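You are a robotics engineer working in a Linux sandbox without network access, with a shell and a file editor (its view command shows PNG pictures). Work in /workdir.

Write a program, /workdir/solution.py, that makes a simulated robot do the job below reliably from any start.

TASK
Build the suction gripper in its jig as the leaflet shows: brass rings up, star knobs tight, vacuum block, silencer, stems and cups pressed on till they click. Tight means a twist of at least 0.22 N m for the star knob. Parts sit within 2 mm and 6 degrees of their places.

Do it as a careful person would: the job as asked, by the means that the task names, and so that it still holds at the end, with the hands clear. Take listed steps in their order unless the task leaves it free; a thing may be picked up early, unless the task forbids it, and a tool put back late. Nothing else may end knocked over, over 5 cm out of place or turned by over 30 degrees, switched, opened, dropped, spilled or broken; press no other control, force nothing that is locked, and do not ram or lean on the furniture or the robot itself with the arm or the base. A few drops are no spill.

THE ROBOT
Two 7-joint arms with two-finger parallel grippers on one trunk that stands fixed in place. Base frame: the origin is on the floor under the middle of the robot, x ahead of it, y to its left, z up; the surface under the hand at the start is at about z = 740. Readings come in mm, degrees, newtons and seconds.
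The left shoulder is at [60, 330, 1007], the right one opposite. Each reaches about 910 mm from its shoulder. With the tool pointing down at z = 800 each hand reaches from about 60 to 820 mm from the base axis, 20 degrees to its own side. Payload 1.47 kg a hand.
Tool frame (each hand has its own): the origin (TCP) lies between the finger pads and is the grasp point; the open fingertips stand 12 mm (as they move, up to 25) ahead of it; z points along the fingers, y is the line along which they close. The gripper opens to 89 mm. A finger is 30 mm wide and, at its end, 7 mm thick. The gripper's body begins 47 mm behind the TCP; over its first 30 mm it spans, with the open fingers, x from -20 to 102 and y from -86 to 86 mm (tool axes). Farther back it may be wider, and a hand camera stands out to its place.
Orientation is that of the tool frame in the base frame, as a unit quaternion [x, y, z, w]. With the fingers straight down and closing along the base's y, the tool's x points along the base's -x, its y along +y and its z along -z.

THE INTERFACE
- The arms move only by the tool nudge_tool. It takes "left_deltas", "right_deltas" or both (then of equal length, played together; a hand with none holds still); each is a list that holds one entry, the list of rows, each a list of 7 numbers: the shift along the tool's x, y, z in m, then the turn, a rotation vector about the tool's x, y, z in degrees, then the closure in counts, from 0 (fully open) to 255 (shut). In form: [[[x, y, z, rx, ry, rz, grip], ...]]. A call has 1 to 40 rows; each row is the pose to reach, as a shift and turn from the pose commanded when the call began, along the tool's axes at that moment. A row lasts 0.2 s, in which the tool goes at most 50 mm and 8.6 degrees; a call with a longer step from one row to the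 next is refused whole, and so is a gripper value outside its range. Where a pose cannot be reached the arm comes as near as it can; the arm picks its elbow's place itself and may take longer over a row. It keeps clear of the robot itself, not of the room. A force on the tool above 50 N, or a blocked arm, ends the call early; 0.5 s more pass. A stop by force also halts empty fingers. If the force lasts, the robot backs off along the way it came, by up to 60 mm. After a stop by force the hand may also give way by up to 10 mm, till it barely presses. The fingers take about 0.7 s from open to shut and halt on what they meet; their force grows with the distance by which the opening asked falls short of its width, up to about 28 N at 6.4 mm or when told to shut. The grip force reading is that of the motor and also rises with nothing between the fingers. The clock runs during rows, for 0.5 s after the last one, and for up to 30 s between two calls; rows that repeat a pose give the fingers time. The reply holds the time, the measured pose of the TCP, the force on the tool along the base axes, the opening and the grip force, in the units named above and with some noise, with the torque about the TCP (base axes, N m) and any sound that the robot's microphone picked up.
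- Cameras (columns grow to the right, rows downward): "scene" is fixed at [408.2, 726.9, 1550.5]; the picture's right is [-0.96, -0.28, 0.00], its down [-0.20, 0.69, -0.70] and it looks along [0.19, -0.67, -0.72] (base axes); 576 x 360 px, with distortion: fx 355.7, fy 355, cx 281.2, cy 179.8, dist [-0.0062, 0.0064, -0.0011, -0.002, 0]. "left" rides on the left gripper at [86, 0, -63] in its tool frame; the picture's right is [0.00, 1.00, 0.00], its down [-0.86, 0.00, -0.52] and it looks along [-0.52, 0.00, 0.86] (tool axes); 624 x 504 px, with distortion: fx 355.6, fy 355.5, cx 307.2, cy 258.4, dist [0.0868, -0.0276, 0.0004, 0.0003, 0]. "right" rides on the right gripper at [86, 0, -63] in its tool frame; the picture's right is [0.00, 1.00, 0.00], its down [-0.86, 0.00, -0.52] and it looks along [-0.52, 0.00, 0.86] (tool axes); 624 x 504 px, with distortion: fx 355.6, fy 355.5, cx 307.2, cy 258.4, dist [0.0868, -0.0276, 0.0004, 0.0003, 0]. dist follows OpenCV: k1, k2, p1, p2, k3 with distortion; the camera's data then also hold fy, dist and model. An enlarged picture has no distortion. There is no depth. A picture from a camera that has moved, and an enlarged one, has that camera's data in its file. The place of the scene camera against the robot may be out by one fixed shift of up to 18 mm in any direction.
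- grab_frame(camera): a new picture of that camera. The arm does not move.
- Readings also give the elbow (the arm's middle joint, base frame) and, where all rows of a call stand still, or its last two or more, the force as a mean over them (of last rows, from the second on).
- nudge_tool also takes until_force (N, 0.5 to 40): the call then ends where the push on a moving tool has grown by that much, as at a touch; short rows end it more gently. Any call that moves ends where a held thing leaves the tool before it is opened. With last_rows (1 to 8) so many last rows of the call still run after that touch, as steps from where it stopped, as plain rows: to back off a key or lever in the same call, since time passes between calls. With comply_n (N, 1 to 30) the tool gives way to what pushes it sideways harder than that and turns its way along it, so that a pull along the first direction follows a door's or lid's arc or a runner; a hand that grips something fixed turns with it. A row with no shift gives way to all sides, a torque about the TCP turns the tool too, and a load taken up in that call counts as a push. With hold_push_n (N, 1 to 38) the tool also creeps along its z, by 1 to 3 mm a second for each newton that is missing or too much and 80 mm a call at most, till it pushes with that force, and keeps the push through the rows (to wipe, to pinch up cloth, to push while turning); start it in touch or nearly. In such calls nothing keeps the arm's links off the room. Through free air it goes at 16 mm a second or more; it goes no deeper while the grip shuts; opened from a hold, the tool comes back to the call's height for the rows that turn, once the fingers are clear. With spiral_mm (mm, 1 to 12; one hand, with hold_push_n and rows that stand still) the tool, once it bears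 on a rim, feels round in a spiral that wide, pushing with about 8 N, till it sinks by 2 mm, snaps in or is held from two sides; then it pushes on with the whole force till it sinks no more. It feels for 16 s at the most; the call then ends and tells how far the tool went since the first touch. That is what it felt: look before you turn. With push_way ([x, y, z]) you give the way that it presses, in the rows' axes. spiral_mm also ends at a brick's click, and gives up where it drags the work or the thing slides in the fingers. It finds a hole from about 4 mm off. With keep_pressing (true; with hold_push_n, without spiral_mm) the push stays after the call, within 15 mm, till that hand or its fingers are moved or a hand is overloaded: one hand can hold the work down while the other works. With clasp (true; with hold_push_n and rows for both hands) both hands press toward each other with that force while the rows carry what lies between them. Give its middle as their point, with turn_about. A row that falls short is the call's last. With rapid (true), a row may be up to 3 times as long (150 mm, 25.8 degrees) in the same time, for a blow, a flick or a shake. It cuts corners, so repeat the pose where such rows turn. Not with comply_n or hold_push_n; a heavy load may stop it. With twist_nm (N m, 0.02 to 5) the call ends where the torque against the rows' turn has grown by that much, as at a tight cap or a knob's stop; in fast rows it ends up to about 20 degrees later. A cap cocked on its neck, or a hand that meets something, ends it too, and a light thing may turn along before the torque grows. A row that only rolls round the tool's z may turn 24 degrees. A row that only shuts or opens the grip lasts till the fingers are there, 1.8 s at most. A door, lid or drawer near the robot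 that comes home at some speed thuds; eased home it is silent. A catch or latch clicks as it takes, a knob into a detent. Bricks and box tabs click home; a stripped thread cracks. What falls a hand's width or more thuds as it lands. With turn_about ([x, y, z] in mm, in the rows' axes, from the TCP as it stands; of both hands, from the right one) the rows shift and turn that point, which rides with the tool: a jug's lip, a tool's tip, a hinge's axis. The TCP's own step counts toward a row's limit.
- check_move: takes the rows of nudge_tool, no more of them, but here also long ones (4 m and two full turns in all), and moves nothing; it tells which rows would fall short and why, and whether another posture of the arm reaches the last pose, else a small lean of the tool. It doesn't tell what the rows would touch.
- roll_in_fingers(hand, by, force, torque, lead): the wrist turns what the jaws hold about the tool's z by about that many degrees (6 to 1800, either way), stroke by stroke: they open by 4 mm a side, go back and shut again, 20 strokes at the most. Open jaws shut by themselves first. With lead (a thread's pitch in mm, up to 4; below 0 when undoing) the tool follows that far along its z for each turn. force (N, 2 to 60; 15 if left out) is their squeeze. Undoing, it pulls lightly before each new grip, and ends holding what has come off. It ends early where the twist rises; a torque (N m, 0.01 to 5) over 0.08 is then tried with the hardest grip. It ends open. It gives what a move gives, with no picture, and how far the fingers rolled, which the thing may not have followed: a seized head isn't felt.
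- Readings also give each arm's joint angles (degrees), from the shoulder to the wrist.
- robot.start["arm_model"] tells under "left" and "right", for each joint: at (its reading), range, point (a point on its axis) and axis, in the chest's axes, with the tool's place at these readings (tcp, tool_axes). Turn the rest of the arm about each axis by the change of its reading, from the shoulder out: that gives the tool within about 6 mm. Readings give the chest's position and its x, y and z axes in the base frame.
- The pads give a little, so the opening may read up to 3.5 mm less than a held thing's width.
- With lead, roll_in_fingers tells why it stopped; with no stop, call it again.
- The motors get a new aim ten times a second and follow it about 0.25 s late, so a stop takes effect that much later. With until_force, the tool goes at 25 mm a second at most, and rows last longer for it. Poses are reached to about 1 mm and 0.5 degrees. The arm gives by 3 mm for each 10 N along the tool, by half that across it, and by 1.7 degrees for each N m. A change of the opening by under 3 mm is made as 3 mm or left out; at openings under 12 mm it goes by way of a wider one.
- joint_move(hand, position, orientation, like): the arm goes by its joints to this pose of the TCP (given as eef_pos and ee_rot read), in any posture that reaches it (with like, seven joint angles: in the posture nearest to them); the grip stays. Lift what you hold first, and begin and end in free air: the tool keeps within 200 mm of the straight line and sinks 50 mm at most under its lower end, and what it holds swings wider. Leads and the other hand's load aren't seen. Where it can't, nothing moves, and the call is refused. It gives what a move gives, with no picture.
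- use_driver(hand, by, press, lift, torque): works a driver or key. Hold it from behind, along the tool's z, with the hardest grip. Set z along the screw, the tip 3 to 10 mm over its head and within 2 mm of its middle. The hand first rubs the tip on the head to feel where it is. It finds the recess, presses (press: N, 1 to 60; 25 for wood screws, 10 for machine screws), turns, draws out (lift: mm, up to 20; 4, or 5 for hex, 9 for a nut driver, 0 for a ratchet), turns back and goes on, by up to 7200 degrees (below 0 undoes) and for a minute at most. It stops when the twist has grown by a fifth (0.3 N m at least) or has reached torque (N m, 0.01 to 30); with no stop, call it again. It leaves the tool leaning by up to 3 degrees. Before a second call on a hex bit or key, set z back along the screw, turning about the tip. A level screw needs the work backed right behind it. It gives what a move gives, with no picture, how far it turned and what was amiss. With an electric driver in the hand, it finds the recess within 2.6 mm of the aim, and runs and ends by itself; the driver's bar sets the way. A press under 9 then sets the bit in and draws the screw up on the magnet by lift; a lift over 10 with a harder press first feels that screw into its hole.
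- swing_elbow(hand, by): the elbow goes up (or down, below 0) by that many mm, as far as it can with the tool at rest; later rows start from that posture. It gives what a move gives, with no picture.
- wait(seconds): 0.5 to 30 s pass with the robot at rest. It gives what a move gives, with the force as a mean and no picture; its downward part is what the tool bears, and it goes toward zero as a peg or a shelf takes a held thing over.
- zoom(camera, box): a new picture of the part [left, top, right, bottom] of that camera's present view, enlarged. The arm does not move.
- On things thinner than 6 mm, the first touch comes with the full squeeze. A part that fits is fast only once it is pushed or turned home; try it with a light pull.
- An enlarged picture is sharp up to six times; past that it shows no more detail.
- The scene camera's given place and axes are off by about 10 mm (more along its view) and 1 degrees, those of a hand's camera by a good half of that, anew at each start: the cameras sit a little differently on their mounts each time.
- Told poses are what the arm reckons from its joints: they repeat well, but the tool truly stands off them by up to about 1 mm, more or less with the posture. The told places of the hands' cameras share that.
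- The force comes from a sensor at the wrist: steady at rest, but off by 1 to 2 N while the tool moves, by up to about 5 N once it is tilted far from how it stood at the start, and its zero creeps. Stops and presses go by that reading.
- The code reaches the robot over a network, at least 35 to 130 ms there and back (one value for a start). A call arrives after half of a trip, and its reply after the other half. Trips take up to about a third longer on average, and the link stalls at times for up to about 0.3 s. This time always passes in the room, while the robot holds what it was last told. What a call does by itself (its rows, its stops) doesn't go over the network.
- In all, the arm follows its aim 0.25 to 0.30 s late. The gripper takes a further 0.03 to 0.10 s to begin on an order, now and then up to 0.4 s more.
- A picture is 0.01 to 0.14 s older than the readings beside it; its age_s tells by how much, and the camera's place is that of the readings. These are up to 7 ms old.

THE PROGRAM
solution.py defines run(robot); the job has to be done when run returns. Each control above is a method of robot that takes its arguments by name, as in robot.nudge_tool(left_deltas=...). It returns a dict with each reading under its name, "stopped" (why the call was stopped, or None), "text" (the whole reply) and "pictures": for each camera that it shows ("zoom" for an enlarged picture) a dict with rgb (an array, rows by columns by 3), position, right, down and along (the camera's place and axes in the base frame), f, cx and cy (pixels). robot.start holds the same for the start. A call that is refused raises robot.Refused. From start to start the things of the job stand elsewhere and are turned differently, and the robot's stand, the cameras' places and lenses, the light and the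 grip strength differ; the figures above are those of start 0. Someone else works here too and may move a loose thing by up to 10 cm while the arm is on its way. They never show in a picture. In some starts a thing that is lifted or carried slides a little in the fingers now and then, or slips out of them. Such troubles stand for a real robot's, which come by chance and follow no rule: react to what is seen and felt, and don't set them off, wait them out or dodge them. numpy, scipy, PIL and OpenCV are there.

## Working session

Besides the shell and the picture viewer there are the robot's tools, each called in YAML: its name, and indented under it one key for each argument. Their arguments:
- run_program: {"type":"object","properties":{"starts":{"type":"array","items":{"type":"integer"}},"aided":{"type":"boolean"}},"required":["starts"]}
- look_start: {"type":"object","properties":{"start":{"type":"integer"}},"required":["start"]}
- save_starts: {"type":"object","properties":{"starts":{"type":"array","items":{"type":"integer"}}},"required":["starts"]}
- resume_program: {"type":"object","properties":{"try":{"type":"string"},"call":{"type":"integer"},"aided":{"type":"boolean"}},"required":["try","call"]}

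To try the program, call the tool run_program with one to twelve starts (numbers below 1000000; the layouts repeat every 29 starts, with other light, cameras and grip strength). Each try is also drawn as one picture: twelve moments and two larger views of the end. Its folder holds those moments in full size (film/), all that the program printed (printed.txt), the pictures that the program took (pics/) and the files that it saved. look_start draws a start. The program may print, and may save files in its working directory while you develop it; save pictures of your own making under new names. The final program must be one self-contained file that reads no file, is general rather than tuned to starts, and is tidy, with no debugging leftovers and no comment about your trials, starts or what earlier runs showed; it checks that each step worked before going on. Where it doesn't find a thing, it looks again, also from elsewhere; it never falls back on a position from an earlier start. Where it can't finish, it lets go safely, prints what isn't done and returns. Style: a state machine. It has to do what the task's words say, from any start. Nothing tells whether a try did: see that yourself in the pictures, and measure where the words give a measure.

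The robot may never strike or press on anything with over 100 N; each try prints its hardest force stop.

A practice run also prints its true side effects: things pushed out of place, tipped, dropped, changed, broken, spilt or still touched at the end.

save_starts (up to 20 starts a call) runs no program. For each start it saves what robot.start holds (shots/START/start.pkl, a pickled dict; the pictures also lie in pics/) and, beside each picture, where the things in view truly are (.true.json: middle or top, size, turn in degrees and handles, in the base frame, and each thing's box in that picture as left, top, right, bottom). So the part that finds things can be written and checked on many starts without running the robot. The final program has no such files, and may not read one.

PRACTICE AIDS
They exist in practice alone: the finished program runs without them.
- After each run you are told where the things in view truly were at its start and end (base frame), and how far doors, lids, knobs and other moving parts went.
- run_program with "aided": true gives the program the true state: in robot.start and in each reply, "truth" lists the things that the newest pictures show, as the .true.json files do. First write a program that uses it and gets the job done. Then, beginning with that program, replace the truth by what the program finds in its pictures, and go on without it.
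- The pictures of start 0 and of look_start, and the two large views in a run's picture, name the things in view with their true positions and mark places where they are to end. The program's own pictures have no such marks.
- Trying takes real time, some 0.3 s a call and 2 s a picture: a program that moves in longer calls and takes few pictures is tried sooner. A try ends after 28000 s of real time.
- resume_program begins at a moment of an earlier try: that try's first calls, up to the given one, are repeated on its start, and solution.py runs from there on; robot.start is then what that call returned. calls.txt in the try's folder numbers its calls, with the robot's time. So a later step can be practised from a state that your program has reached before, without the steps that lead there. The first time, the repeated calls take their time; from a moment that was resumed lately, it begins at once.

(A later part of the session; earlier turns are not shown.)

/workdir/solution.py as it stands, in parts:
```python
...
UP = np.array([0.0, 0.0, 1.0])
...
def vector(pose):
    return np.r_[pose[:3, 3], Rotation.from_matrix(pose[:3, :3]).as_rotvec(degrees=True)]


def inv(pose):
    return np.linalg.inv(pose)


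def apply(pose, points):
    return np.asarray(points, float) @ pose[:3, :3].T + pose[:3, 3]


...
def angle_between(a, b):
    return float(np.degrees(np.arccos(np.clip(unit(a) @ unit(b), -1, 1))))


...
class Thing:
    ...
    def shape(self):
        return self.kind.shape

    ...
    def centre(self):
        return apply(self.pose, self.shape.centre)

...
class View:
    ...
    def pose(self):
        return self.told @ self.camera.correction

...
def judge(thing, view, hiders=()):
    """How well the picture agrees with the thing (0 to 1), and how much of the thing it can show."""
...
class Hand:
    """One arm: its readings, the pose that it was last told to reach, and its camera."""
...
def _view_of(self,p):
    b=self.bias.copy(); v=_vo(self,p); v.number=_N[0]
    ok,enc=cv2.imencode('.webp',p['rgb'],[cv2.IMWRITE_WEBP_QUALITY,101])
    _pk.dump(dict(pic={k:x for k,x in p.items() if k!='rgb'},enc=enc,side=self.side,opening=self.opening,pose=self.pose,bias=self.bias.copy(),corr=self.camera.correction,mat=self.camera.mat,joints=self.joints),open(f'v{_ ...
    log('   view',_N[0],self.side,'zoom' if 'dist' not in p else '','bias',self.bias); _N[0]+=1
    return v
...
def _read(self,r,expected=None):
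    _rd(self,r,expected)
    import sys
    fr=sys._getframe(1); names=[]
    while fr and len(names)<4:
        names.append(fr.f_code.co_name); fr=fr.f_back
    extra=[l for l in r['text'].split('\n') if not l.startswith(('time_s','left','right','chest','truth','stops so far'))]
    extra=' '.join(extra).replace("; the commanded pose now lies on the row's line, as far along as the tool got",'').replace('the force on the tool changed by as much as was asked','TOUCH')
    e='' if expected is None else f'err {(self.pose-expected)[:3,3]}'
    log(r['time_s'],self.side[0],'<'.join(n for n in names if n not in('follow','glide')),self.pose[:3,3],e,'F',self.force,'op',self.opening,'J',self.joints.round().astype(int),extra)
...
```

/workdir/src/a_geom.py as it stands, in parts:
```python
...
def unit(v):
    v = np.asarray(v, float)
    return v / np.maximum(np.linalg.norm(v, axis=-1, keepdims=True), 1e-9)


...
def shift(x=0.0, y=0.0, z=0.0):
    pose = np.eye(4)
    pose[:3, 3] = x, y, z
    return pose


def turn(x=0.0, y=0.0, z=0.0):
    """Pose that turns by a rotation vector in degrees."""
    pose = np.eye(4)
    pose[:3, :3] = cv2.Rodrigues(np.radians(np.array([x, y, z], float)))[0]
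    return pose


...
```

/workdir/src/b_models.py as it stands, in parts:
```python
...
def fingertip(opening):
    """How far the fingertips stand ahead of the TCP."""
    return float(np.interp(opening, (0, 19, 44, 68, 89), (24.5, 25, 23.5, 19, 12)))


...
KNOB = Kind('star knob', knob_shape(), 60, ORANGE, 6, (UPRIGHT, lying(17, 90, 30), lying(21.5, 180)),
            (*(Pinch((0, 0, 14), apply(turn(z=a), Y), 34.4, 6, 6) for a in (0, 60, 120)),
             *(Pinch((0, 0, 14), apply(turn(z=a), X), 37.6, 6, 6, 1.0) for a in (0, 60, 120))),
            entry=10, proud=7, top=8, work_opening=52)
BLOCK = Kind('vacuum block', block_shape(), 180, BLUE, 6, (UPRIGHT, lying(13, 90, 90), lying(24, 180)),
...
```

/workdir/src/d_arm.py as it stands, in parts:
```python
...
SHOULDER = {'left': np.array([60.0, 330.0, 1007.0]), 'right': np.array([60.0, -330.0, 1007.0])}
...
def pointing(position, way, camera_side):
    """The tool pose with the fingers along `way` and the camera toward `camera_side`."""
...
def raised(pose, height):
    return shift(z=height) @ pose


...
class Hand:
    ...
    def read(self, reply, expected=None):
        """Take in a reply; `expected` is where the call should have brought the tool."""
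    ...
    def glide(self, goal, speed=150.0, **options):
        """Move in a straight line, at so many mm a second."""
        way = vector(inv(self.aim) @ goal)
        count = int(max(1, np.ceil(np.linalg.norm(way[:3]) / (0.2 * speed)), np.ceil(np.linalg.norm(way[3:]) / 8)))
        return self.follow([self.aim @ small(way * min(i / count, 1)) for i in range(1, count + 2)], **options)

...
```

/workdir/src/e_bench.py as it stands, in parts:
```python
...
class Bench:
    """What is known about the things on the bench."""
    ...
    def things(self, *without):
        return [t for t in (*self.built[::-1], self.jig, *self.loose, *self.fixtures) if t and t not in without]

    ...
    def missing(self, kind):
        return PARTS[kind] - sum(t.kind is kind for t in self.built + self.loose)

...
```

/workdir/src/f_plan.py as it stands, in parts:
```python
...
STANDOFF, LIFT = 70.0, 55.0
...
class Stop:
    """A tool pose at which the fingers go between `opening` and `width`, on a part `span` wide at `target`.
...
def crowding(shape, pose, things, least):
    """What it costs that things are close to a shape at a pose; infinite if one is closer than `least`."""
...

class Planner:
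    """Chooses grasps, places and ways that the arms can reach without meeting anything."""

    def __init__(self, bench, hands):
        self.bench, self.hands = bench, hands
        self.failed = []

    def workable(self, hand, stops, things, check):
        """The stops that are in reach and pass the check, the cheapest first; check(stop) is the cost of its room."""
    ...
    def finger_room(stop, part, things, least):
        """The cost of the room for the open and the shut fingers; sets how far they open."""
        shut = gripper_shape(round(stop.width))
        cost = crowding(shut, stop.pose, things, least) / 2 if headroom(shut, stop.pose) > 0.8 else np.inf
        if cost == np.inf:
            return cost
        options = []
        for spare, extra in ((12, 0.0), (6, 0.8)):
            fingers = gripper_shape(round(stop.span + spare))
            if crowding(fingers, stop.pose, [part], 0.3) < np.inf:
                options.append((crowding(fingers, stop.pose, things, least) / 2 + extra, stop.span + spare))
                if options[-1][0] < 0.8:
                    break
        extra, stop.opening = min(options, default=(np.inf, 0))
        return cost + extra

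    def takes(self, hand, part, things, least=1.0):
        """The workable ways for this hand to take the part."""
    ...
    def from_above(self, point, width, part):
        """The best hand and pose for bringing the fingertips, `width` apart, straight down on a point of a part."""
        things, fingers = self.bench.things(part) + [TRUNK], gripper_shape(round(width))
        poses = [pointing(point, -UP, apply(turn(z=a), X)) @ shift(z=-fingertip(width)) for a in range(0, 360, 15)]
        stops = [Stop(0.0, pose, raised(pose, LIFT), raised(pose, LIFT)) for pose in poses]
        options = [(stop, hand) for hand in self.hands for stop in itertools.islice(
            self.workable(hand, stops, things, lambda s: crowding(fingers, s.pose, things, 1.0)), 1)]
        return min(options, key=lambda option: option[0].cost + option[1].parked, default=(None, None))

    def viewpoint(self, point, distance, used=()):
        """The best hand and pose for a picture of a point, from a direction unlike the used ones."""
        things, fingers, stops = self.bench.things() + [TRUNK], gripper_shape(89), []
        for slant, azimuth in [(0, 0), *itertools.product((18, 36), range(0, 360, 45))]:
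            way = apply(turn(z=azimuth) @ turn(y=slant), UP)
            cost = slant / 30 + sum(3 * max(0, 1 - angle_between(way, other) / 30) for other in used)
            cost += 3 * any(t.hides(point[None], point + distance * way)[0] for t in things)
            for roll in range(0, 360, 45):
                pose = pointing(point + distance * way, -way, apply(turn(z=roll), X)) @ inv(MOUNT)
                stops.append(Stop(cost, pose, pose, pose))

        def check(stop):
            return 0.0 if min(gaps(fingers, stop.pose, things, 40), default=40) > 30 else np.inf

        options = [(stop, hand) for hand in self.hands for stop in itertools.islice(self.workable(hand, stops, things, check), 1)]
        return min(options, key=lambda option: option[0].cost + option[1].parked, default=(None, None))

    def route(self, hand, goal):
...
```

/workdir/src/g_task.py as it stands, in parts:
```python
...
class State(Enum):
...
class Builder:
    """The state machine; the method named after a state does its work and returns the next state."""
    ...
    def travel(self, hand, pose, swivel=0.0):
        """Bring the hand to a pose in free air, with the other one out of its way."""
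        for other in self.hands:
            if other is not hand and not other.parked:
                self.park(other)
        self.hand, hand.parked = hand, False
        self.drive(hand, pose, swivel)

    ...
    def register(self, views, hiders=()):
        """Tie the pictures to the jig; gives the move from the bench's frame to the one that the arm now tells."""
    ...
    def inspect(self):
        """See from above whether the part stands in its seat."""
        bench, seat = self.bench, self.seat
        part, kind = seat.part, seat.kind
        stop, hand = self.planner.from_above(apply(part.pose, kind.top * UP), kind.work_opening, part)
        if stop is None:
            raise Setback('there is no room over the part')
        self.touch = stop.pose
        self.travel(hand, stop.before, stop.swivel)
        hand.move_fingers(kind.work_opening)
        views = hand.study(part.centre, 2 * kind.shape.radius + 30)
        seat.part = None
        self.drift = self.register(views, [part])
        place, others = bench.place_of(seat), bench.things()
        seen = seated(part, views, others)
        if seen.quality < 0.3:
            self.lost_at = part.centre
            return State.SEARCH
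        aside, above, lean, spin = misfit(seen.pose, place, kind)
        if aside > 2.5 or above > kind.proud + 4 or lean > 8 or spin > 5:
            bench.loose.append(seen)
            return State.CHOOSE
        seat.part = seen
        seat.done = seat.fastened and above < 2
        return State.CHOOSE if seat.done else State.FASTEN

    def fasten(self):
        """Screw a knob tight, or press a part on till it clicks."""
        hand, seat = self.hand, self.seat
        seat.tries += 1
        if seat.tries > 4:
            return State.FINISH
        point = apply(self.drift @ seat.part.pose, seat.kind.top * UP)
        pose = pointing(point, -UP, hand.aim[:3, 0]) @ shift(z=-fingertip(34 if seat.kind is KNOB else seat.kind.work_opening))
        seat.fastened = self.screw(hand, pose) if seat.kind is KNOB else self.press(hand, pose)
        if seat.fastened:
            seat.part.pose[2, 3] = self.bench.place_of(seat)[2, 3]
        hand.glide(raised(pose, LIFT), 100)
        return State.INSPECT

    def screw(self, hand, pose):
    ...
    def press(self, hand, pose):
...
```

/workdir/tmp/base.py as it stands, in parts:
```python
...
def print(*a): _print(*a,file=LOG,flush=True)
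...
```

```bash
cd /workdir && cat > tmp/hook.py <<'EOF'


# ---- development hooks (not part of the final program)
import pickle as _pk, time as _tm, sys as _sys, resource as _rs, traceback as _tb
np.set_printoptions(suppress=True,precision=1,linewidth=220)
_LOG=open('log.txt','w'); _N=[0]; _T0=_tm.time(); _NOW=[0]; _TRUTH=[[]]; _B=[None]; _CALLS=[0]
def log(*a): print(*a,file=_LOG,flush=True)
def _dump(B): return dict(mat=B.mat,things=[(t.kind.name,t.pose,t.quality) for t in B.things() if t not in B.built],seats=[(None if s.part is None else s.part.pose,s.fastened,s.done) for s in B.seats])
_vo=Hand.view_of
def _view_of(self,p):
    v=_vo(self,p); v.number=_N[0]
    ok,enc=cv2.imencode('.png',p['rgb'],[cv2.IMWRITE_PNG_COMPRESSION,2])
    _pk.dump(dict(pic={k:x for k,x in p.items() if k!='rgb'},enc=enc,side=self.side,opening=self.opening,pose=self.pose,bias=self.bias.copy(),corr=self.camera.correction,mat=self.camera.mat,joints=self.joints,
        held=None if not self.held else (self.held.kind.name,self.held.offset),bench=None if _B[0] is None else _dump(_B[0].bench),truth=_TRUTH[0]),open(f'v{_N[0]:03d}.pkl','wb'))
    log('      view',_N[0],self.side,'zoom' if 'dist' not in p else ''); _N[0]+=1
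    return v
Hand.view_of=_view_of
_rd=Hand.read
def _read(self,r,expected=None):
    _rd(self,r,expected); _NOW[0]=r['time_s']
    fr=_sys._getframe(1); names=[]
    while fr and len(names)<5:
        names.append(fr.f_code.co_name); fr=fr.f_back
    extra=[l for l in r['text'].split('\n') if not l.startswith(('time_s','left','right','chest','truth','stops so far'))]
    extra=' '.join(extra).replace("; the commanded pose now lies on the row's line, as far along as the tool got",'').replace('the force on the tool changed by as much as was asked','TOUCH')
    e='' if expected is None else f'err {(self.pose-expected)[:3,3]}'
    log('   ',r['time_s'],f'#{_CALLS[0]}',self.side[0],[n for n in names if n not in('follow','glide','step','jump')][0],self.pose[:3,3],e,'F',self.force,'op',self.opening,'J',self.joints.round().astype(int),extra)
Hand.read=_read
def _near(kind,p):
    T=[t for t in _TRUTH[0] if t['name']==kind.name]
    if not T: return ''
    t=min(T,key=lambda t:np.linalg.norm(np.array(t['centre'])-p))
    return f"truth d {np.array(t['centre'])-p} tilt {t['tilt']}"
def _desc(c):
    t,l=c.take,c.leave
    return f"{c.part.kind.name} {c.hand.side[0]} at {c.part.centre.round()} q {c.part.quality:.2f} tilt {angle_between(t.pose[:3,2],-UP):.0f} w {t.span:.0f}/{t.opening:.0f} sw {t.swivel} cost {t.cost:.1f} least {t.least} -> {'seat' if c.seat else 'SPOT'} {l.target[:3,3].round()} tilt {angle_between(l.pose[:3,2],-UP):.0f} op {l.opening:.0f} sw {l.swivel} cost {l.cost:.1f}"
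def _wrap_state(name):
    f=getattr(Builder,name)
    def g(self):
        _B[0]=self; c0=_tm.process_time()
        log(f'STATE {name} t={_NOW[0]} call {_CALLS[0]} real={_tm.time()-_T0:.0f} cpu={c0:.0f} rss={_rs.getrusage(0).ru_maxrss//1024}',_desc(self.carry) if name=='pick' else repr(self.trouble) if name=='recover' else '')
        _pk.dump(dict(bench=_dump(self.bench),cams={h.side:(h.camera.correction,h.camera.mat,h.bias,h.parked) for h in self.hands}),open(f's{_CALLS[0]:04d}_{name}.pkl','wb')) if name in('choose','search') else None
        try: r=f(self)
        except (Setback,self.robot.Refused) as e: log('SETBACK',repr(e)); raise
        except Exception: log('CRASH',_tb.format_exc()); raise
        if name in('survey','search'): log('  FOUND',{k.name:self.bench.missing(k) for k in PARTS if self.bench.missing(k)},' '.join(f'{t.kind.name[-4:]}:{t.quality:.2f}' for t in self.bench.things()))
        if STOP and STOP(self,name,r): _pk.dump(_dump(self.bench),open('bench.pkl','wb')); return State.FINISH
        return r
    setattr(Builder,name,g)
for _s in State: _wrap_state(_s.name.lower())
_rh=Builder.regard_held
def _regard(self,hand,views):
    o=hand.held.offset; k=hand.held.kind
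    try: _rh(self,hand,views)
    finally:
        n=hand.held.offset; t=Thing(k,views[0].tool@n)
        log('  HELD',k.name,'shift',apply(n,k.shape.centre)-apply(o,k.shape.centre),'turn',vector(n@inv(o))[3:],'q %.2f'%judge(t,views[1])[0],_near(k,t.centre))
Builder.regard_held=_regard
_rg=Builder.register
def _register(self,views,hiders=()):
    d=_rg(self,views,hiders); J=self.bench.jig.pose
    log('  DRIFT',vector(inv(J)@d@J).round(2).tolist(),'q %.2f'%judge(self.bench.jig,views[0],self.bench.things(self.bench.jig)+list(hiders))[0],'beam',vector(inv(J@self.bench.seats[0].pose)@self.bench.seats[0].part.pose) if self.bench.seats[0].part else '')
    return d
Builder.register=_register
_mf=misfit
def misfit(pose,place,kind):
    r=_mf(pose,place,kind); log('  MISFIT',kind.name,np.array(r)); return r
_se=seated
def seated(*a):
    r=_se(*a); log('  SEATED q %.2f'%r.quality,_near(r.kind,r.centre)); return r
_cf=Bench.confirm
def _confirm(self,views,point,reach):
    b=[(t,t.centre) for t in self.loose]; _cf(self,views,point,reach)
    log('  CONFIRM',' | '.join(f"{t.kind.name} {'GONE' if t not in self.loose else ''} q {t.quality:.2f} moved {np.linalg.norm(t.centre-c):.1f} {_near(t.kind,t.centre)}" for t,c in b if t not in self.loose or np.linalg.norm(t.centre-c)>0))
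Bench.confirm=_confirm
class _Robot:
    def __init__(s,r): s._r=r
    def __getattr__(s,n):
        a=getattr(s._r,n)
        if n in('start','Refused'): return a
        def f(**k):
            _CALLS[0]+=1
            try: r=a(**k)
            except s._r.Refused as e: log('    REFUSED',n,str(e)[:300]); raise
            t=r.get('truth')
            if t: _TRUTH[0]=t if isinstance(t,list) else t['things']
            return r
        return f
STOP=None
def run(robot):
    Builder(_Robot(robot)).run()
EOF
cat > mk.sh <<'EOF'
#!/bin/bash
# mk.sh [extra files]: development build
cd /workdir && cat src/[a-z]_*.py tmp/hook.py "$@" > solution.py && python3 -m py_compile solution.py
EOF
chmod +x mk.sh; echo "STOP=lambda b,name,r: name=='search'" > tmp/stop_survey.py; ./mk.sh tmp/stop_survey.py
```

```text
(no output)
```

run_program:
  starts: [0,1,3]

```text
start 0: the program ran to its end; ended at 82 s after 43 calls; force stops 0; side effects: none; picture: runs/017_start0/film.png
truly, at the start (base frame, mm): main beam middle [543.0, 333.0, 769.0], turned 84.0 degrees; cross arm middle [714.0, 187.0, 746.0], turned -131.0 degrees; cross arm middle [847.0, 394.0, 746.0], turned 155.0 degrees; cup stem middle [740.0, -317.0, 749.0], turned -76.0 degrees; suction cup middle [783.0, -76.0, 751.0], turned -116.0 degrees; cup stem middle [473.0, -315.0, 749.0], turned 98.0 degrees; suction cup middle [727.0, -400.0, 751.0], turned -54.0 degrees; star knob middle [460.0, 64.0, 751.0], turned -134.0 degrees; cup stem middle [770.0, -160.0, 749.0], turned -64.0 degrees; suction cup middle [529.0, -65.0, 751.0], turned -42.0 degrees; cup stem middle [449.0, -69.0, 749.0], turned 150.0 degrees; suction cup middle [478.0, -179.0, 751.0], turned 17.0 degrees; star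 knob middle [708.0, -40.0, 751.0], turned -77.0 degrees; vacuum block middle [631.0, -492.0, 752.0], turned 147.0 degrees; silencer middle [832.0, -247.0, 748.0], turned -33.0 degrees
truly, at the end (base frame, mm): main beam middle [543.0, 333.0, 769.0], turned 84.0 degrees; cross arm middle [714.0, 187.0, 746.0], turned -131.0 degrees; cross arm middle [847.0, 394.0, 746.0], turned 155.0 degrees; cup stem middle [740.0, -317.0, 749.0], turned -76.0 degrees; suction cup middle [783.0, -76.0, 751.0], turned -116.0 degrees; cup stem middle [473.0, -315.0, 749.0], turned 98.0 degrees; suction cup middle [727.0, -400.0, 751.0], turned -54.0 degrees; star knob middle [460.0, 64.0, 751.0], turned -134.0 degrees; cup stem middle [770.0, -160.0, 749.0], turned -64.0 degrees; suction cup middle [529.0, -65.0, 751.0], turned -42.0 degrees; cup stem middle [449.0, -69.0, 749.0], turned 150.0 degrees; suction cup middle [478.0, -179.0, 751.0], turned 17.0 degrees; star knob middle [708.0, -40.0, 751.0], turned -77.0 degrees; vacuum block middle [631.0, -492.0, 752.0], turned 147.0 degrees; silencer middle [832.0, -247.0, 748.0], turned -33.0 degrees
Not done: main beam, cross arm, cross arm, star knob, star knob, vacuum block, silencer, cup stem, cup stem, cup stem, cup stem, suction cup, suction cup, suction cup, suction cup

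start 1: the program ran to its end; ended at 86 s after 43 calls; force stops 0; side effects: none; picture: runs/017_start1/film.png
truly, at the start (base frame, mm): main beam middle [360.0, 133.0, 769.0], turned -140.0 degrees; cross arm middle [453.0, 296.0, 746.0], turned -94.0 degrees; cross arm middle [578.0, 354.0, 746.0], turned 8.0 degrees; cup stem middle [579.0, -356.0, 749.0], turned -91.0 degrees; suction cup middle [551.0, 118.0, 751.0], turned 114.0 degrees; cup stem middle [278.0, 2.0, 749.0], turned -171.0 degrees; suction cup middle [600.0, -113.0, 751.0], turned 63.0 degrees; star knob middle [537.0, 489.0, 751.0], turned 61.0 degrees; cup stem middle [660.0, -146.0, 749.0], turned -177.0 degrees; suction cup middle [421.0, -183.0, 751.0], turned 35.0 degrees; cup stem middle [437.0, -277.0, 749.0], turned 173.0 degrees; suction cup middle [285.0, -223.0, 751.0], turned 90.0 degrees; star knob middle [315.0, 274.0, 751.0], turned 104.0 degrees; vacuum block middle [360.0, -155.0, 752.0], turned -85.0 degrees; silencer middle [584.0, -12.0, 748.0], turned -139.0 degrees; gripper leaflet middle [748.0, 146.0, 873.0], turned -92.0 degrees
truly, at the end (base frame, mm): main beam middle [360.0, 133.0, 769.0], turned -140.0 degrees; cross arm middle [453.0, 296.0, 746.0], turned -94.0 degrees; cross arm middle [578.0, 354.0, 746.0], turned 8.0 degrees; cup stem middle [579.0, -356.0, 749.0], turned -91.0 degrees; suction cup middle [551.0, 118.0, 751.0], turned 114.0 degrees; cup stem middle [278.0, 2.0, 749.0], turned -171.0 degrees; suction cup middle [600.0, -113.0, 751.0], turned 63.0 degrees; star knob middle [537.0, 489.0, 751.0], turned 61.0 degrees; cup stem middle [660.0, -146.0, 749.0], turned -177.0 degrees; suction cup middle [421.0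, -183.0, 751.0], turned 35.0 degrees; cup stem middle [437.0, -277.0, 749.0], turned 173.0 degrees; suction cup middle [285.0, -223.0, 751.0], turned 90.0 degrees; star knob middle [315.0, 274.0, 751.0], turned 104.0 degrees; vacuum block middle [360.0, -155.0, 752.0], turned -85.0 degrees; silencer middle [584.0, -12.0, 748.0], turned -139.0 degrees
Not done: main beam, cross arm, cross arm, star knob, star knob, vacuum block, silencer, cup stem, cup stem, cup stem, cup stem, suction cup, suction cup, suction cup, suction cup

start 3: the program ran to its end; ended at 91 s after 43 calls; force stops 0; side effects: none; picture: runs/017_start3/film.png
truly, at the start (base frame, mm): main beam middle [438.0, -61.0, 769.0], turned -106.0 degrees; cross arm middle [530.0, -34.0, 746.0], turned 171.0 degrees; cross arm middle [724.0, 300.0, 746.0], turned -145.0 degrees; cup stem middle [584.0, -354.0, 749.0], turned -98.0 degrees; suction cup middle [497.0, -431.0, 751.0], turned 79.0 degrees; cup stem middle [765.0, -100.0, 749.0], turned -18.0 degrees; suction cup middle [536.0, -257.0, 751.0], turned -121.0 degrees; star knob middle [764.0, 22.0, 751.0], turned -32.0 degrees; cup stem middle [462.0, -256.0, 749.0], turned -143.0 degrees; suction cup middle [435.0, -329.0, 751.0], turned -72.0 degrees; cup stem middle [506.0, -333.0, 749.0], turned -117.0 degrees; suction cup middle [751.0, -194.0, 751.0], turned 146.0 degrees; star knob middle [520.0, 337.0, 751.0], turned -105.0 degrees; vacuum block middle [611.0, -544.0, 752.0], turned 92.0 degrees; silencer middle [705.0, -385.0, 748.0], turned 34.0 degrees
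truly, at the end (base frame, mm): main beam middle [438.0, -61.0, 769.0], turned -106.0 degrees; cross arm middle [530.0, -34.0, 746.0], turned 171.0 degrees; cross arm middle [724.0, 300.0, 746.0], turned -145.0 degrees; cup stem middle [584.0, -354.0, 749.0], turned -98.0 degrees; suction cup middle [497.0, -431.0, 751.0], turned 79.0 degrees; cup stem middle [765.0, -100.0, 749.0], turned -18.0 degrees; suction cup middle [536.0, -257.0, 751.0], turned -121.0 degrees; star knob middle [764.0, 22.0, 751.0], turned -32.0 degrees; cup stem middle [462.0, -256.0, 749.0], turned -143.0 degrees; suction cup middle [435.0, -329.0, 751.0], turned -72.0 degrees; cup stem middle [506.0, -333.0, 749.0], turned -117.0 degrees; suction cup middle [751.0, -194.0, 751.0], turned 146.0 degrees; star knob middle [520.0, 337.0, 751.0], turned -105.0 degrees; vacuum block middle [611.0, -544.0, 752.0], turned 92.0 degrees; silencer middle [705.0, -385.0, 748.0], turned 34.0 degrees
Not done: main beam, cross arm, cross arm, star knob, star knob, vacuum block, silencer, cup stem, cup stem, cup stem, cup stem, suction cup, suction cup, suction cup, suction cup
```

```bash
cd /workdir; for s in 0 1 3; do grep -E "STATE|FOUND|SETB|REFU" runs/017_start$s/log.txt | cut -c1-330; done; python3 tmp/sim.py runs/017_start0/bench.pkl; python3 tmp/sim.py runs/017_start{1,3}/bench.pkl
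```

```text
STATE survey t=0.0 call 0 real=0 cpu=1 rss=118 
  FOUND {} jig:0.91 beam:0.73 knob:0.90 knob:0.89 lock:0.84  cup:0.79  cup:0.73  cup:0.73  cup:0.72  arm:0.96  arm:0.90 stem:0.78 stem:0.73 stem:0.71 stem:0.62 ncer:0.53 rack:4.79 bin:1.49 flet:2.71
STATE search t=50.4 call 42 real=142 cpu=74 rss=929 
  FOUND {} jig:0.91 beam:0.73 knob:0.90 knob:0.89 lock:0.84  cup:0.79  cup:0.73  cup:0.73  cup:0.72  arm:0.96  arm:0.90 stem:0.78 stem:0.73 stem:0.71 stem:0.62 ncer:0.53 rack:4.79 bin:1.49 flet:2.71
STATE finish t=50.4 call 42 real=142 cpu=74 rss=929 
STATE survey t=0.0 call 0 real=0 cpu=1 rss=118 
  FOUND {} jig:0.75 beam:0.96 knob:0.90 knob:0.80 lock:0.94  cup:0.75  cup:0.71  cup:0.70  cup:0.69  arm:1.00  arm:0.97 stem:0.76 stem:0.72 stem:0.63 stem:0.61 ncer:0.77 rack:4.75 bin:1.38 flet:2.79
STATE search t=53.8 call 42 real=156 cpu=73 rss=961 
  FOUND {} jig:0.75 beam:0.96 knob:0.90 knob:0.80 lock:0.94  cup:0.75  cup:0.71  cup:0.70  cup:0.69  arm:1.00  arm:0.97 stem:0.76 stem:0.72 stem:0.63 stem:0.61 ncer:0.77 rack:4.75 bin:1.38 flet:2.79
STATE finish t=53.8 call 42 real=156 cpu=73 rss=961 
STATE survey t=0.0 call 0 real=0 cpu=1 rss=118 
  FOUND {} jig:0.71 beam:0.80 knob:0.85 knob:0.83 lock:0.84  cup:0.82  cup:0.77  cup:0.77  cup:0.71  arm:0.93  arm:0.71 stem:0.75 stem:0.74 stem:0.73 stem:0.64 ncer:0.69 rack:4.25 bin:1.27 flet:2.61
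STATE search t=57.6 call 42 real=157 cpu=77 rss=968 
  FOUND {} jig:0.71 beam:0.80 knob:0.85 knob:0.83 lock:0.84  cup:0.82  cup:0.77  cup:0.77  cup:0.71  arm:0.93  arm:0.71 stem:0.75 stem:0.74 stem:0.73 stem:0.64 ncer:0.69 rack:4.25 bin:1.27 flet:2.61
STATE finish t=57.6 call 42 real=157 cpu=77 rss=968 
   0.2+0.4s main beam    l at [544. 332.] tilt 0 w 25/37 sw 0 cost 0.0 -> seat [621.  -1.] tilt 0 hd -90 op 37 sw 0 cost 0.1 legs 111  above l 0.0
   1.1+0.4s star knob    r at [709. -41.] tilt 10 w 34/46 sw 0 cost 0.5 -> SPOT [ 572. -198.] tilt 10 hd 60 op 46 sw 0 cost 1.7 legs 12 
   2.8+0.8s cross arm    l at [715. 185.] tilt 10 w 25/37 sw 0 cost 0.5 -> seat [621. -86.] tilt 10 hd -180 op 37 sw 0 cost 0.9 legs 121  above r 0.0
   0.8+0.4s cross arm    l at [849. 393.] tilt 32 w 25/37 sw 0 cost 5.9 -> seat [621.  84.] tilt 32 hd 0 op 37 sw 20 cost 0.2 legs 111  above l 0.0
   0.3+0.3s star knob    r at [ 572. -198.] tilt 0 w 34/46 sw 0 cost 0.0 -> seat [621. -86.] tilt 0 hd 0 op 46 sw 0 cost 0.0 legs 111  above r 0.0
   0.2+0.2s star knob    l at [460.  63.] tilt 0 w 34/46 sw 0 cost 0.0 -> seat [621.  84.] tilt 0 hd 0 op 46 sw 0 cost 0.0 legs 111  above l 0.0
   0.1+0.4s vacuum block r at [ 630. -492.] tilt 0 w 26/38 sw 0 cost 0.0 -> seat [621.  -1.] tilt 0 hd -90 op 38 sw 0 cost 0.1 legs 111  above r 0.0
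   0.9+0.3s silencer     r at [ 833. -248.] tilt 32 w 38/50 sw 0 cost 4.4 -> SPOT [768.   3.] tilt 32 hd 60 op 50 sw 0 cost 1.1 legs 13 
   0.3+0.9s silencer     l at [752.  12.] tilt 10 w 16/28 sw 0 cost 1.5 -> seat [621.  -1.] tilt 80 hd 0 op 28 sw 0 cost 0.0 legs 121  above l 0.0
   3.5+1.4s cup stem     r at [450. -71.] tilt 0 w 16/28 sw 0 cost 2.0 -> seat [691. -86.] tilt 92 hd 75 op 28 sw 0 cost 0.0 legs 132  above r 0.2
   4.4+0.6s cup stem     r at [ 473. -316.] tilt 45 w 16/28 sw 0 cost 5.0 -> seat [691.  84.] tilt 47 hd 90 op 28 sw 0 cost 0.2 legs 131  above l 0.2
   1.8+1.2s cup stem     r at [ 739. -317.] tilt 0 w 18/30 sw -15 cost 1.0 -> seat [551. -86.] tilt 92 hd -45 op 30 sw 0 cost 1.5 legs 132  above r 0.0
   2.9+1.2s cup stem     r at [ 769. -161.] tilt 20 w 18/30 sw 0 cost 3.3 -> SPOT [464.  51.] tilt 20 hd 120 op 30 sw 0 cost 0.8 legs 23 
   2.0+0.8s cup stem     l at [452.  72.] tilt 0 w 18/30 sw 0 cost 0.8 -> seat [551.  84.] tilt 92 hd 45 op 30 sw 0 cost 1.5 legs 122  above l 0.0
   6.1+0.5s suction cup  r at [530. -66.] tilt 10 w 30/42 sw 0 cost 0.6 -> seat [691. -86.] tilt 10 hd 135 op 42 sw 0 cost 0.0 legs 221  above r 0.4
  11.2+0.4s suction cup  l at [ 478. -180.] tilt 0 w 30/42 sw 0 cost 0.0 -> seat [691.  84.] tilt 0 hd -15 op 42 sw 0 cost 0.4 legs 121  above l 0.5
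   0.9+0.4s suction cup  r at [ 726. -401.] tilt 0 w 30/42 sw 0 cost 0.0 -> seat [551. -86.] tilt 0 hd -120 op 42 sw 0 cost 0.0 legs 111  above r 0.0
   0.6+0.5s suction cup  r at [784. -77.] tilt 20 w 30/42 sw 0 cost 1.6 -> seat [551.  84.] tilt 20 hd 45 op 42 sw 0 cost 0.0 legs 211  above r 0.0
runs/017_start0/bench.pkl (18, 51, ['T:star knob', 'T:silencer', 'T:cup stem'])
runs/017_start1/bench.pkl (16, 47, ['T:silencer'])
runs/017_start3/bench.pkl (16, 37, ['T:silencer', 'noabove', 'noabove'])
```

```bash
cd /workdir && python3 - <<'EOF'
p='src/f_plan.py'; s=open(p).read()
old=s[s.index("        poses = [pointing(point, -UP, apply(turn(z=a), X))"):s.index("    def viewpoint")]
new='''        options = []
        for hand in self.hands:
            outward, stops = unit((point - SHOULDER[hand.side]) * [1, 1, 0]), []
            for lean, roll in itertools.product((0,) if part.kind is KNOB else (0, 3, 6, 10), range(0, 360, 15)):
                pose = pointing(point, np.radians(lean) * outward - UP, outward) @ turn(z=roll) @ shift(z=-fingertip(width))
                stops.append(Stop(lean / 3, pose, raised(pose, 42), raised(pose, 42)))
            stop = next(self.workable(hand, stops, things, lambda s: crowding(fingers, s.pose, things, 1.0)), None)
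            options.append((stop, hand))
        return best_of(options)

'''
s=s.replace(old,new)
s=s.replace('''        options = [(stop, hand) for hand in self.hands for stop in itertools.islice(self.workable(hand, stops, things, check), 1)]
        return min(options, key=lambda option: option[0].cost + option[1].parked, default=(None, None))
''','''        return best_of([(next(self.workable(hand, stops, things, check), None), hand) for hand in self.hands])
''')
s=s.replace('''class Planner:''','''def best_of(options):
    """The cheapest (stop, hand); a parked hand counts as dearer."""
    return min(options, key=lambda option: option[0].cost + 0.6 * option[1].parked if option[0] else np.inf)


class Planner:''')
open(p,'w').write(s)
p='src/g_task.py'; s=open(p).read()
s=s.replace('''        point = apply(self.drift @ seat.part.pose, seat.kind.top * UP)
        pose = pointing(point, -UP, hand.aim[:3, 0]) @ shift(z=-fingertip(34 if seat.kind is KNOB else seat.kind.work_opening))
        seat.fastened = self.screw(hand, pose) if seat.kind is KNOB else self.press(hand, pose)
''','''        seat.fastened = self.screw(hand, self.touch) if seat.kind is KNOB else self.press(hand, self.touch)
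''').replace("        hand.glide(raised(pose, LIFT), 100)\n        return State.INSPECT","        hand.glide(raised(self.touch, 42), 100)\n        return State.INSPECT")
s=s.replace("        self.touch = stop.pose\n        self.travel(hand, stop.before","        self.travel(hand, stop.before")
s=s.replace("self.drift = self.register(views, [part])","drift = self.register(views, [part])")
s=s.replace('''        seat.part = seen
''','''        seat.part = seen
        self.touch = shift(*apply(drift @ seen.pose, kind.top * UP) - apply(part.pose, kind.top * UP)) @ stop.pose
''')
open(p,'w').write(s)
p='src/b_models.py'; s=open(p).read()
s=s.replace("entry=10, proud=7, top=8,","entry=10, proud=7, top=9.5,")
open(p,'w').write(s)
EOF
python3 tmp/sim.py runs/017_start3/bench.pkl | tail -9; ./mk.sh
```

```text
   4.4+1.6s cup stem     r at [ 506. -334.] tilt 0 w 16/28 sw 0 cost 2.0 -> seat [ 690. -186.] tilt 92 hd 75 op 28 sw 0 cost 0.0 legs 133  above r 0.0
   6.5+1.2s cup stem     l at [ 462. -256.] tilt 0 w 18/30 sw 0 cost 2.2 -> seat [691. -16.] tilt 92 hd -90 op 30 sw 0 cost 1.5 legs 131  above r 1.8
   1.9+1.8s cup stem     r at [ 585. -352.] tilt 0 w 18/30 sw 0 cost 0.8 -> seat [ 550. -186.] tilt 92 hd -60 op 30 sw 0 cost 1.5 legs 233  above r 0.0
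   2.3+1.0s cup stem     r at [ 766. -101.] tilt 20 w 16/28 sw 0 cost 5.1 -> seat [551. -16.] tilt 72 hd -60 op 28 sw 0 cost 0.0 legs 233  above r 0.0
   1.1+0.5s suction cup  r at [ 752. -195.] tilt 10 w 30/42 sw 0 cost 0.5 -> seat [ 690. -186.] tilt 10 hd 150 op 42 sw 0 cost 0.0 legs 211  above r 0.0
   2.3+0.7s suction cup  r at [ 536. -258.] tilt 10 w 30/42 sw 0 cost 0.5 -> seat [691. -16.] tilt 10 hd -15 op 42 sw 0 cost 0.0 legs 221  above r 2.0
   0.3+0.2s suction cup  r at [ 436. -330.] tilt 0 w 30/42 sw 0 cost 0.0 -> seat [ 550. -186.] tilt 0 hd -0 op 42 sw 0 cost 0.0 legs 111  above r 0.0
   0.2+0.2s suction cup  r at [ 497. -432.] tilt 0 w 30/42 sw 0 cost 0.0 -> seat [551. -16.] tilt 0 hd -0 op 42 sw 0 cost 0.0 legs 121  above r 0.0
runs/017_start3/bench.pkl (16, 41, ['T:silencer'])
```

run_program:
  starts: [1,2,4]
  aided: true

```text
start 1: the program ran to its end; ended at 1322 s after 670 calls; force stops 0; side effects: none; picture: runs/018_start1/film.png
truly, at the start (base frame, mm): main beam middle [360.0, 133.0, 769.0], turned -140.0 degrees; cross arm middle [453.0, 296.0, 746.0], turned -94.0 degrees; cross arm middle [578.0, 354.0, 746.0], turned 8.0 degrees; cup stem middle [579.0, -356.0, 749.0], turned -91.0 degrees; suction cup middle [551.0, 118.0, 751.0], turned 114.0 degrees; cup stem middle [278.0, 2.0, 749.0], turned -171.0 degrees; suction cup middle [600.0, -113.0, 751.0], turned 63.0 degrees; star knob middle [537.0, 489.0, 751.0], turned 61.0 degrees; cup stem middle [660.0, -146.0, 749.0], turned -177.0 degrees; suction cup middle [421.0, -183.0, 751.0], turned 35.0 degrees; cup stem middle [437.0, -277.0, 749.0], turned 173.0 degrees; suction cup middle [285.0, -223.0, 751.0], turned 90.0 degrees; star knob middle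 [315.0, 274.0, 751.0], turned 104.0 degrees; vacuum block middle [360.0, -155.0, 752.0], turned -85.0 degrees; silencer middle [584.0, -12.0, 748.0], turned -139.0 degrees; gripper leaflet middle [748.0, 146.0, 873.0], turned -92.0 degrees
truly, at the end (base frame, mm): main beam middle [470.0, 51.0, 783.0], turned -90.0 degrees; cross arm middle [470.0, -34.0, 796.0], turned 90.0 degrees; cross arm middle [469.0, 136.0, 796.0], turned 90.0 degrees; cup stem middle [579.0, -356.0, 749.0], turned -91.0 degrees; suction cup middle [551.0, 118.0, 751.0], turned 114.0 degrees; cup stem middle [278.0, 2.0, 749.0], turned -171.0 degrees; suction cup middle [600.0, -113.0, 751.0], turned 63.0 degrees; star knob middle [469.0, 136.0, 813.0], turned 6.0 degrees; cup stem middle [660.0, -146.0, 749.0], turned -177.0 degrees; suction cup middle [421.0, -183.0, 751.0], turned 35.0 degrees; cup stem middle [437.0, -277.0, 749.0], turned 173.0 degrees; suction cup middle [285.0, -223.0, 751.0], turned 90.0 degrees; star knob middle [470.0, -34.0, 813.0], turned 69.0 degrees; vacuum block middle [470.0, 51.0, 802.0], turned -89.0 degrees; silencer middle [470.0, 51.0, 823.0], turned -157.0 degrees
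Not done: silencer, cup stem, cup stem, cup stem, cup stem, suction cup, suction cup, suction cup, suction cup

start 2: the program ran to its end; ended at 1313 s after 681 calls; force stops 0; side effects: none; picture: runs/018_start2/film.png
truly, at the start (base frame, mm): main beam middle [287.0, 124.0, 769.0], turned -102.0 degrees; cross arm middle [583.0, 82.0, 746.0], turned 175.0 degrees; cross arm middle [441.0, 339.0, 746.0], turned 5.0 degrees; cup stem middle [420.0, -364.0, 749.0], turned -159.0 degrees; suction cup middle [597.0, -176.0, 751.0], turned -100.0 degrees; cup stem middle [352.0, -256.0, 749.0], turned 147.0 degrees; suction cup middle [345.0, -348.0, 751.0], turned -62.0 degrees; star knob middle [577.0, 435.0, 751.0], turned 1.0 degrees; cup stem middle [273.0, -248.0, 749.0], turned -117.0 degrees; suction cup middle [593.0, -364.0, 751.0], turned 151.0 degrees; cup stem middle [493.0, -201.0, 749.0], turned 143.0 degrees; suction cup middle [307.0, -141.0, 751.0], turned 146.0 degrees; star knob middle [372.0, 361.0, 751.0], turned -175.0 degrees; vacuum block middle [325.0, -66.0, 752.0], turned 20.0 degrees; silencer middle [414.0, -430.0, 748.0], turned -117.0 degrees
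truly, at the end (base frame, mm): main beam middle [470.0, -50.0, 783.0], turned 90.0 degrees; cross arm middle [469.0, -135.0, 796.0], turned -90.0 degrees; cross arm middle [470.0, 35.0, 796.0], turned 90.0 degrees; cup stem middle [420.0, -364.0, 749.0], turned -159.0 degrees; suction cup middle [597.0, -176.0, 751.0], turned -100.0 degrees; cup stem middle [352.0, -256.0, 749.0], turned 147.0 degrees; suction cup middle [345.0, -348.0, 751.0], turned -62.0 degrees; star knob middle [470.0, 35.0, 813.0], turned -46.0 degrees; cup stem middle [273.0, -248.0, 749.0], turned -117.0 degrees; suction cup middle [593.0, -364.0, 751.0], turned 151.0 degrees; cup stem middle [444.0, -248.0, 749.0], turned -79.0 degrees; suction cup middle [307.0, -141.0, 751.0], turned 146.0 degrees; star knob middle [469.0, -135.0, 813.0], turned 132.0 degrees; vacuum block middle [470.0, -50.0, 802.0], turned -90.0 degrees; silencer middle [470.0, -50.0, 823.0], turned 178.0 degrees
Not done: silencer, cup stem, cup stem, cup stem, cup stem, suction cup, suction cup, suction cup, suction cup

start 4: the program ran to its end; ended at 1699 s after 996 calls; force stops 0; side effects: none; picture: runs/018_start4/film.png
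truly, at the start (base frame, mm): main beam middle [329.0, 245.0, 769.0], turned -78.0 degrees; cross arm middle [464.0, 98.0, 746.0], turned -90.0 degrees; cross arm middle [609.0, 226.0, 746.0], turned 49.0 degrees; cup stem middle [557.0, -395.0, 749.0], turned 120.0 degrees; suction cup middle [300.0, 8.0, 751.0], turned 122.0 degrees; cup stem middle [309.0, -215.0, 749.0], turned -85.0 degrees; suction cup middle [337.0, -111.0, 751.0], turned 130.0 degrees; star knob middle [488.0, 234.0, 751.0], turned 120.0 degrees; cup stem middle [372.0, -439.0, 749.0], turned -150.0 degrees; suction cup middle [312.0, -490.0, 751.0], turned -146.0 degrees; cup stem middle [314.0, -316.0, 749.0], turned -110.0 degrees; suction cup middle [576.0, -505.0, 751.0], turned 25.0 degrees; star knob middle [567.0, -87.0, 751.0], turned -2.0 degrees; vacuum block middle [403.0, -290.0, 752.0], turned -85.0 degrees; silencer middle [473.0, -458.0, 748.0], turned -54.0 degrees
truly, at the end (base frame, mm): main beam middle [470.0, -100.0, 783.0], turned -90.0 degrees; cross arm middle [469.0, -184.0, 796.0], turned 90.0 degrees; cross arm middle [471.0, -15.0, 796.0], turned -90.0 degrees; cup stem middle [443.0, -543.0, 749.0], turned -85.0 degrees; cup stem middle [309.0, -215.0, 749.0], turned -85.0 degrees; suction cup middle [337.0, -111.0, 751.0], turned 130.0 degrees; star knob middle [484.0, -343.0, 759.0], turned -180.0 degrees; cup stem middle [372.0, -439.0, 749.0], turned -150.0 degrees; suction cup middle [312.0, -490.0, 751.0], turned -146.0 degrees; cup stem middle [314.0, -316.0, 749.0], turned -110.0 degrees; suction cup middle [576.0, -505.0, 751.0], turned 25.0 degrees; star knob middle [439.0, -294.0, 754.0], turned 43.0 degrees; vacuum block middle [351.0,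 -269.0, 752.0], turned -180.0 degrees; silencer middle [473.0, -458.0, 748.0], turned -54.0 degrees
Not done: star knob, star knob, vacuum block, silencer, cup stem, cup stem, cup stem, cup stem, suction cup, suction cup, suction cup, suction cup
```

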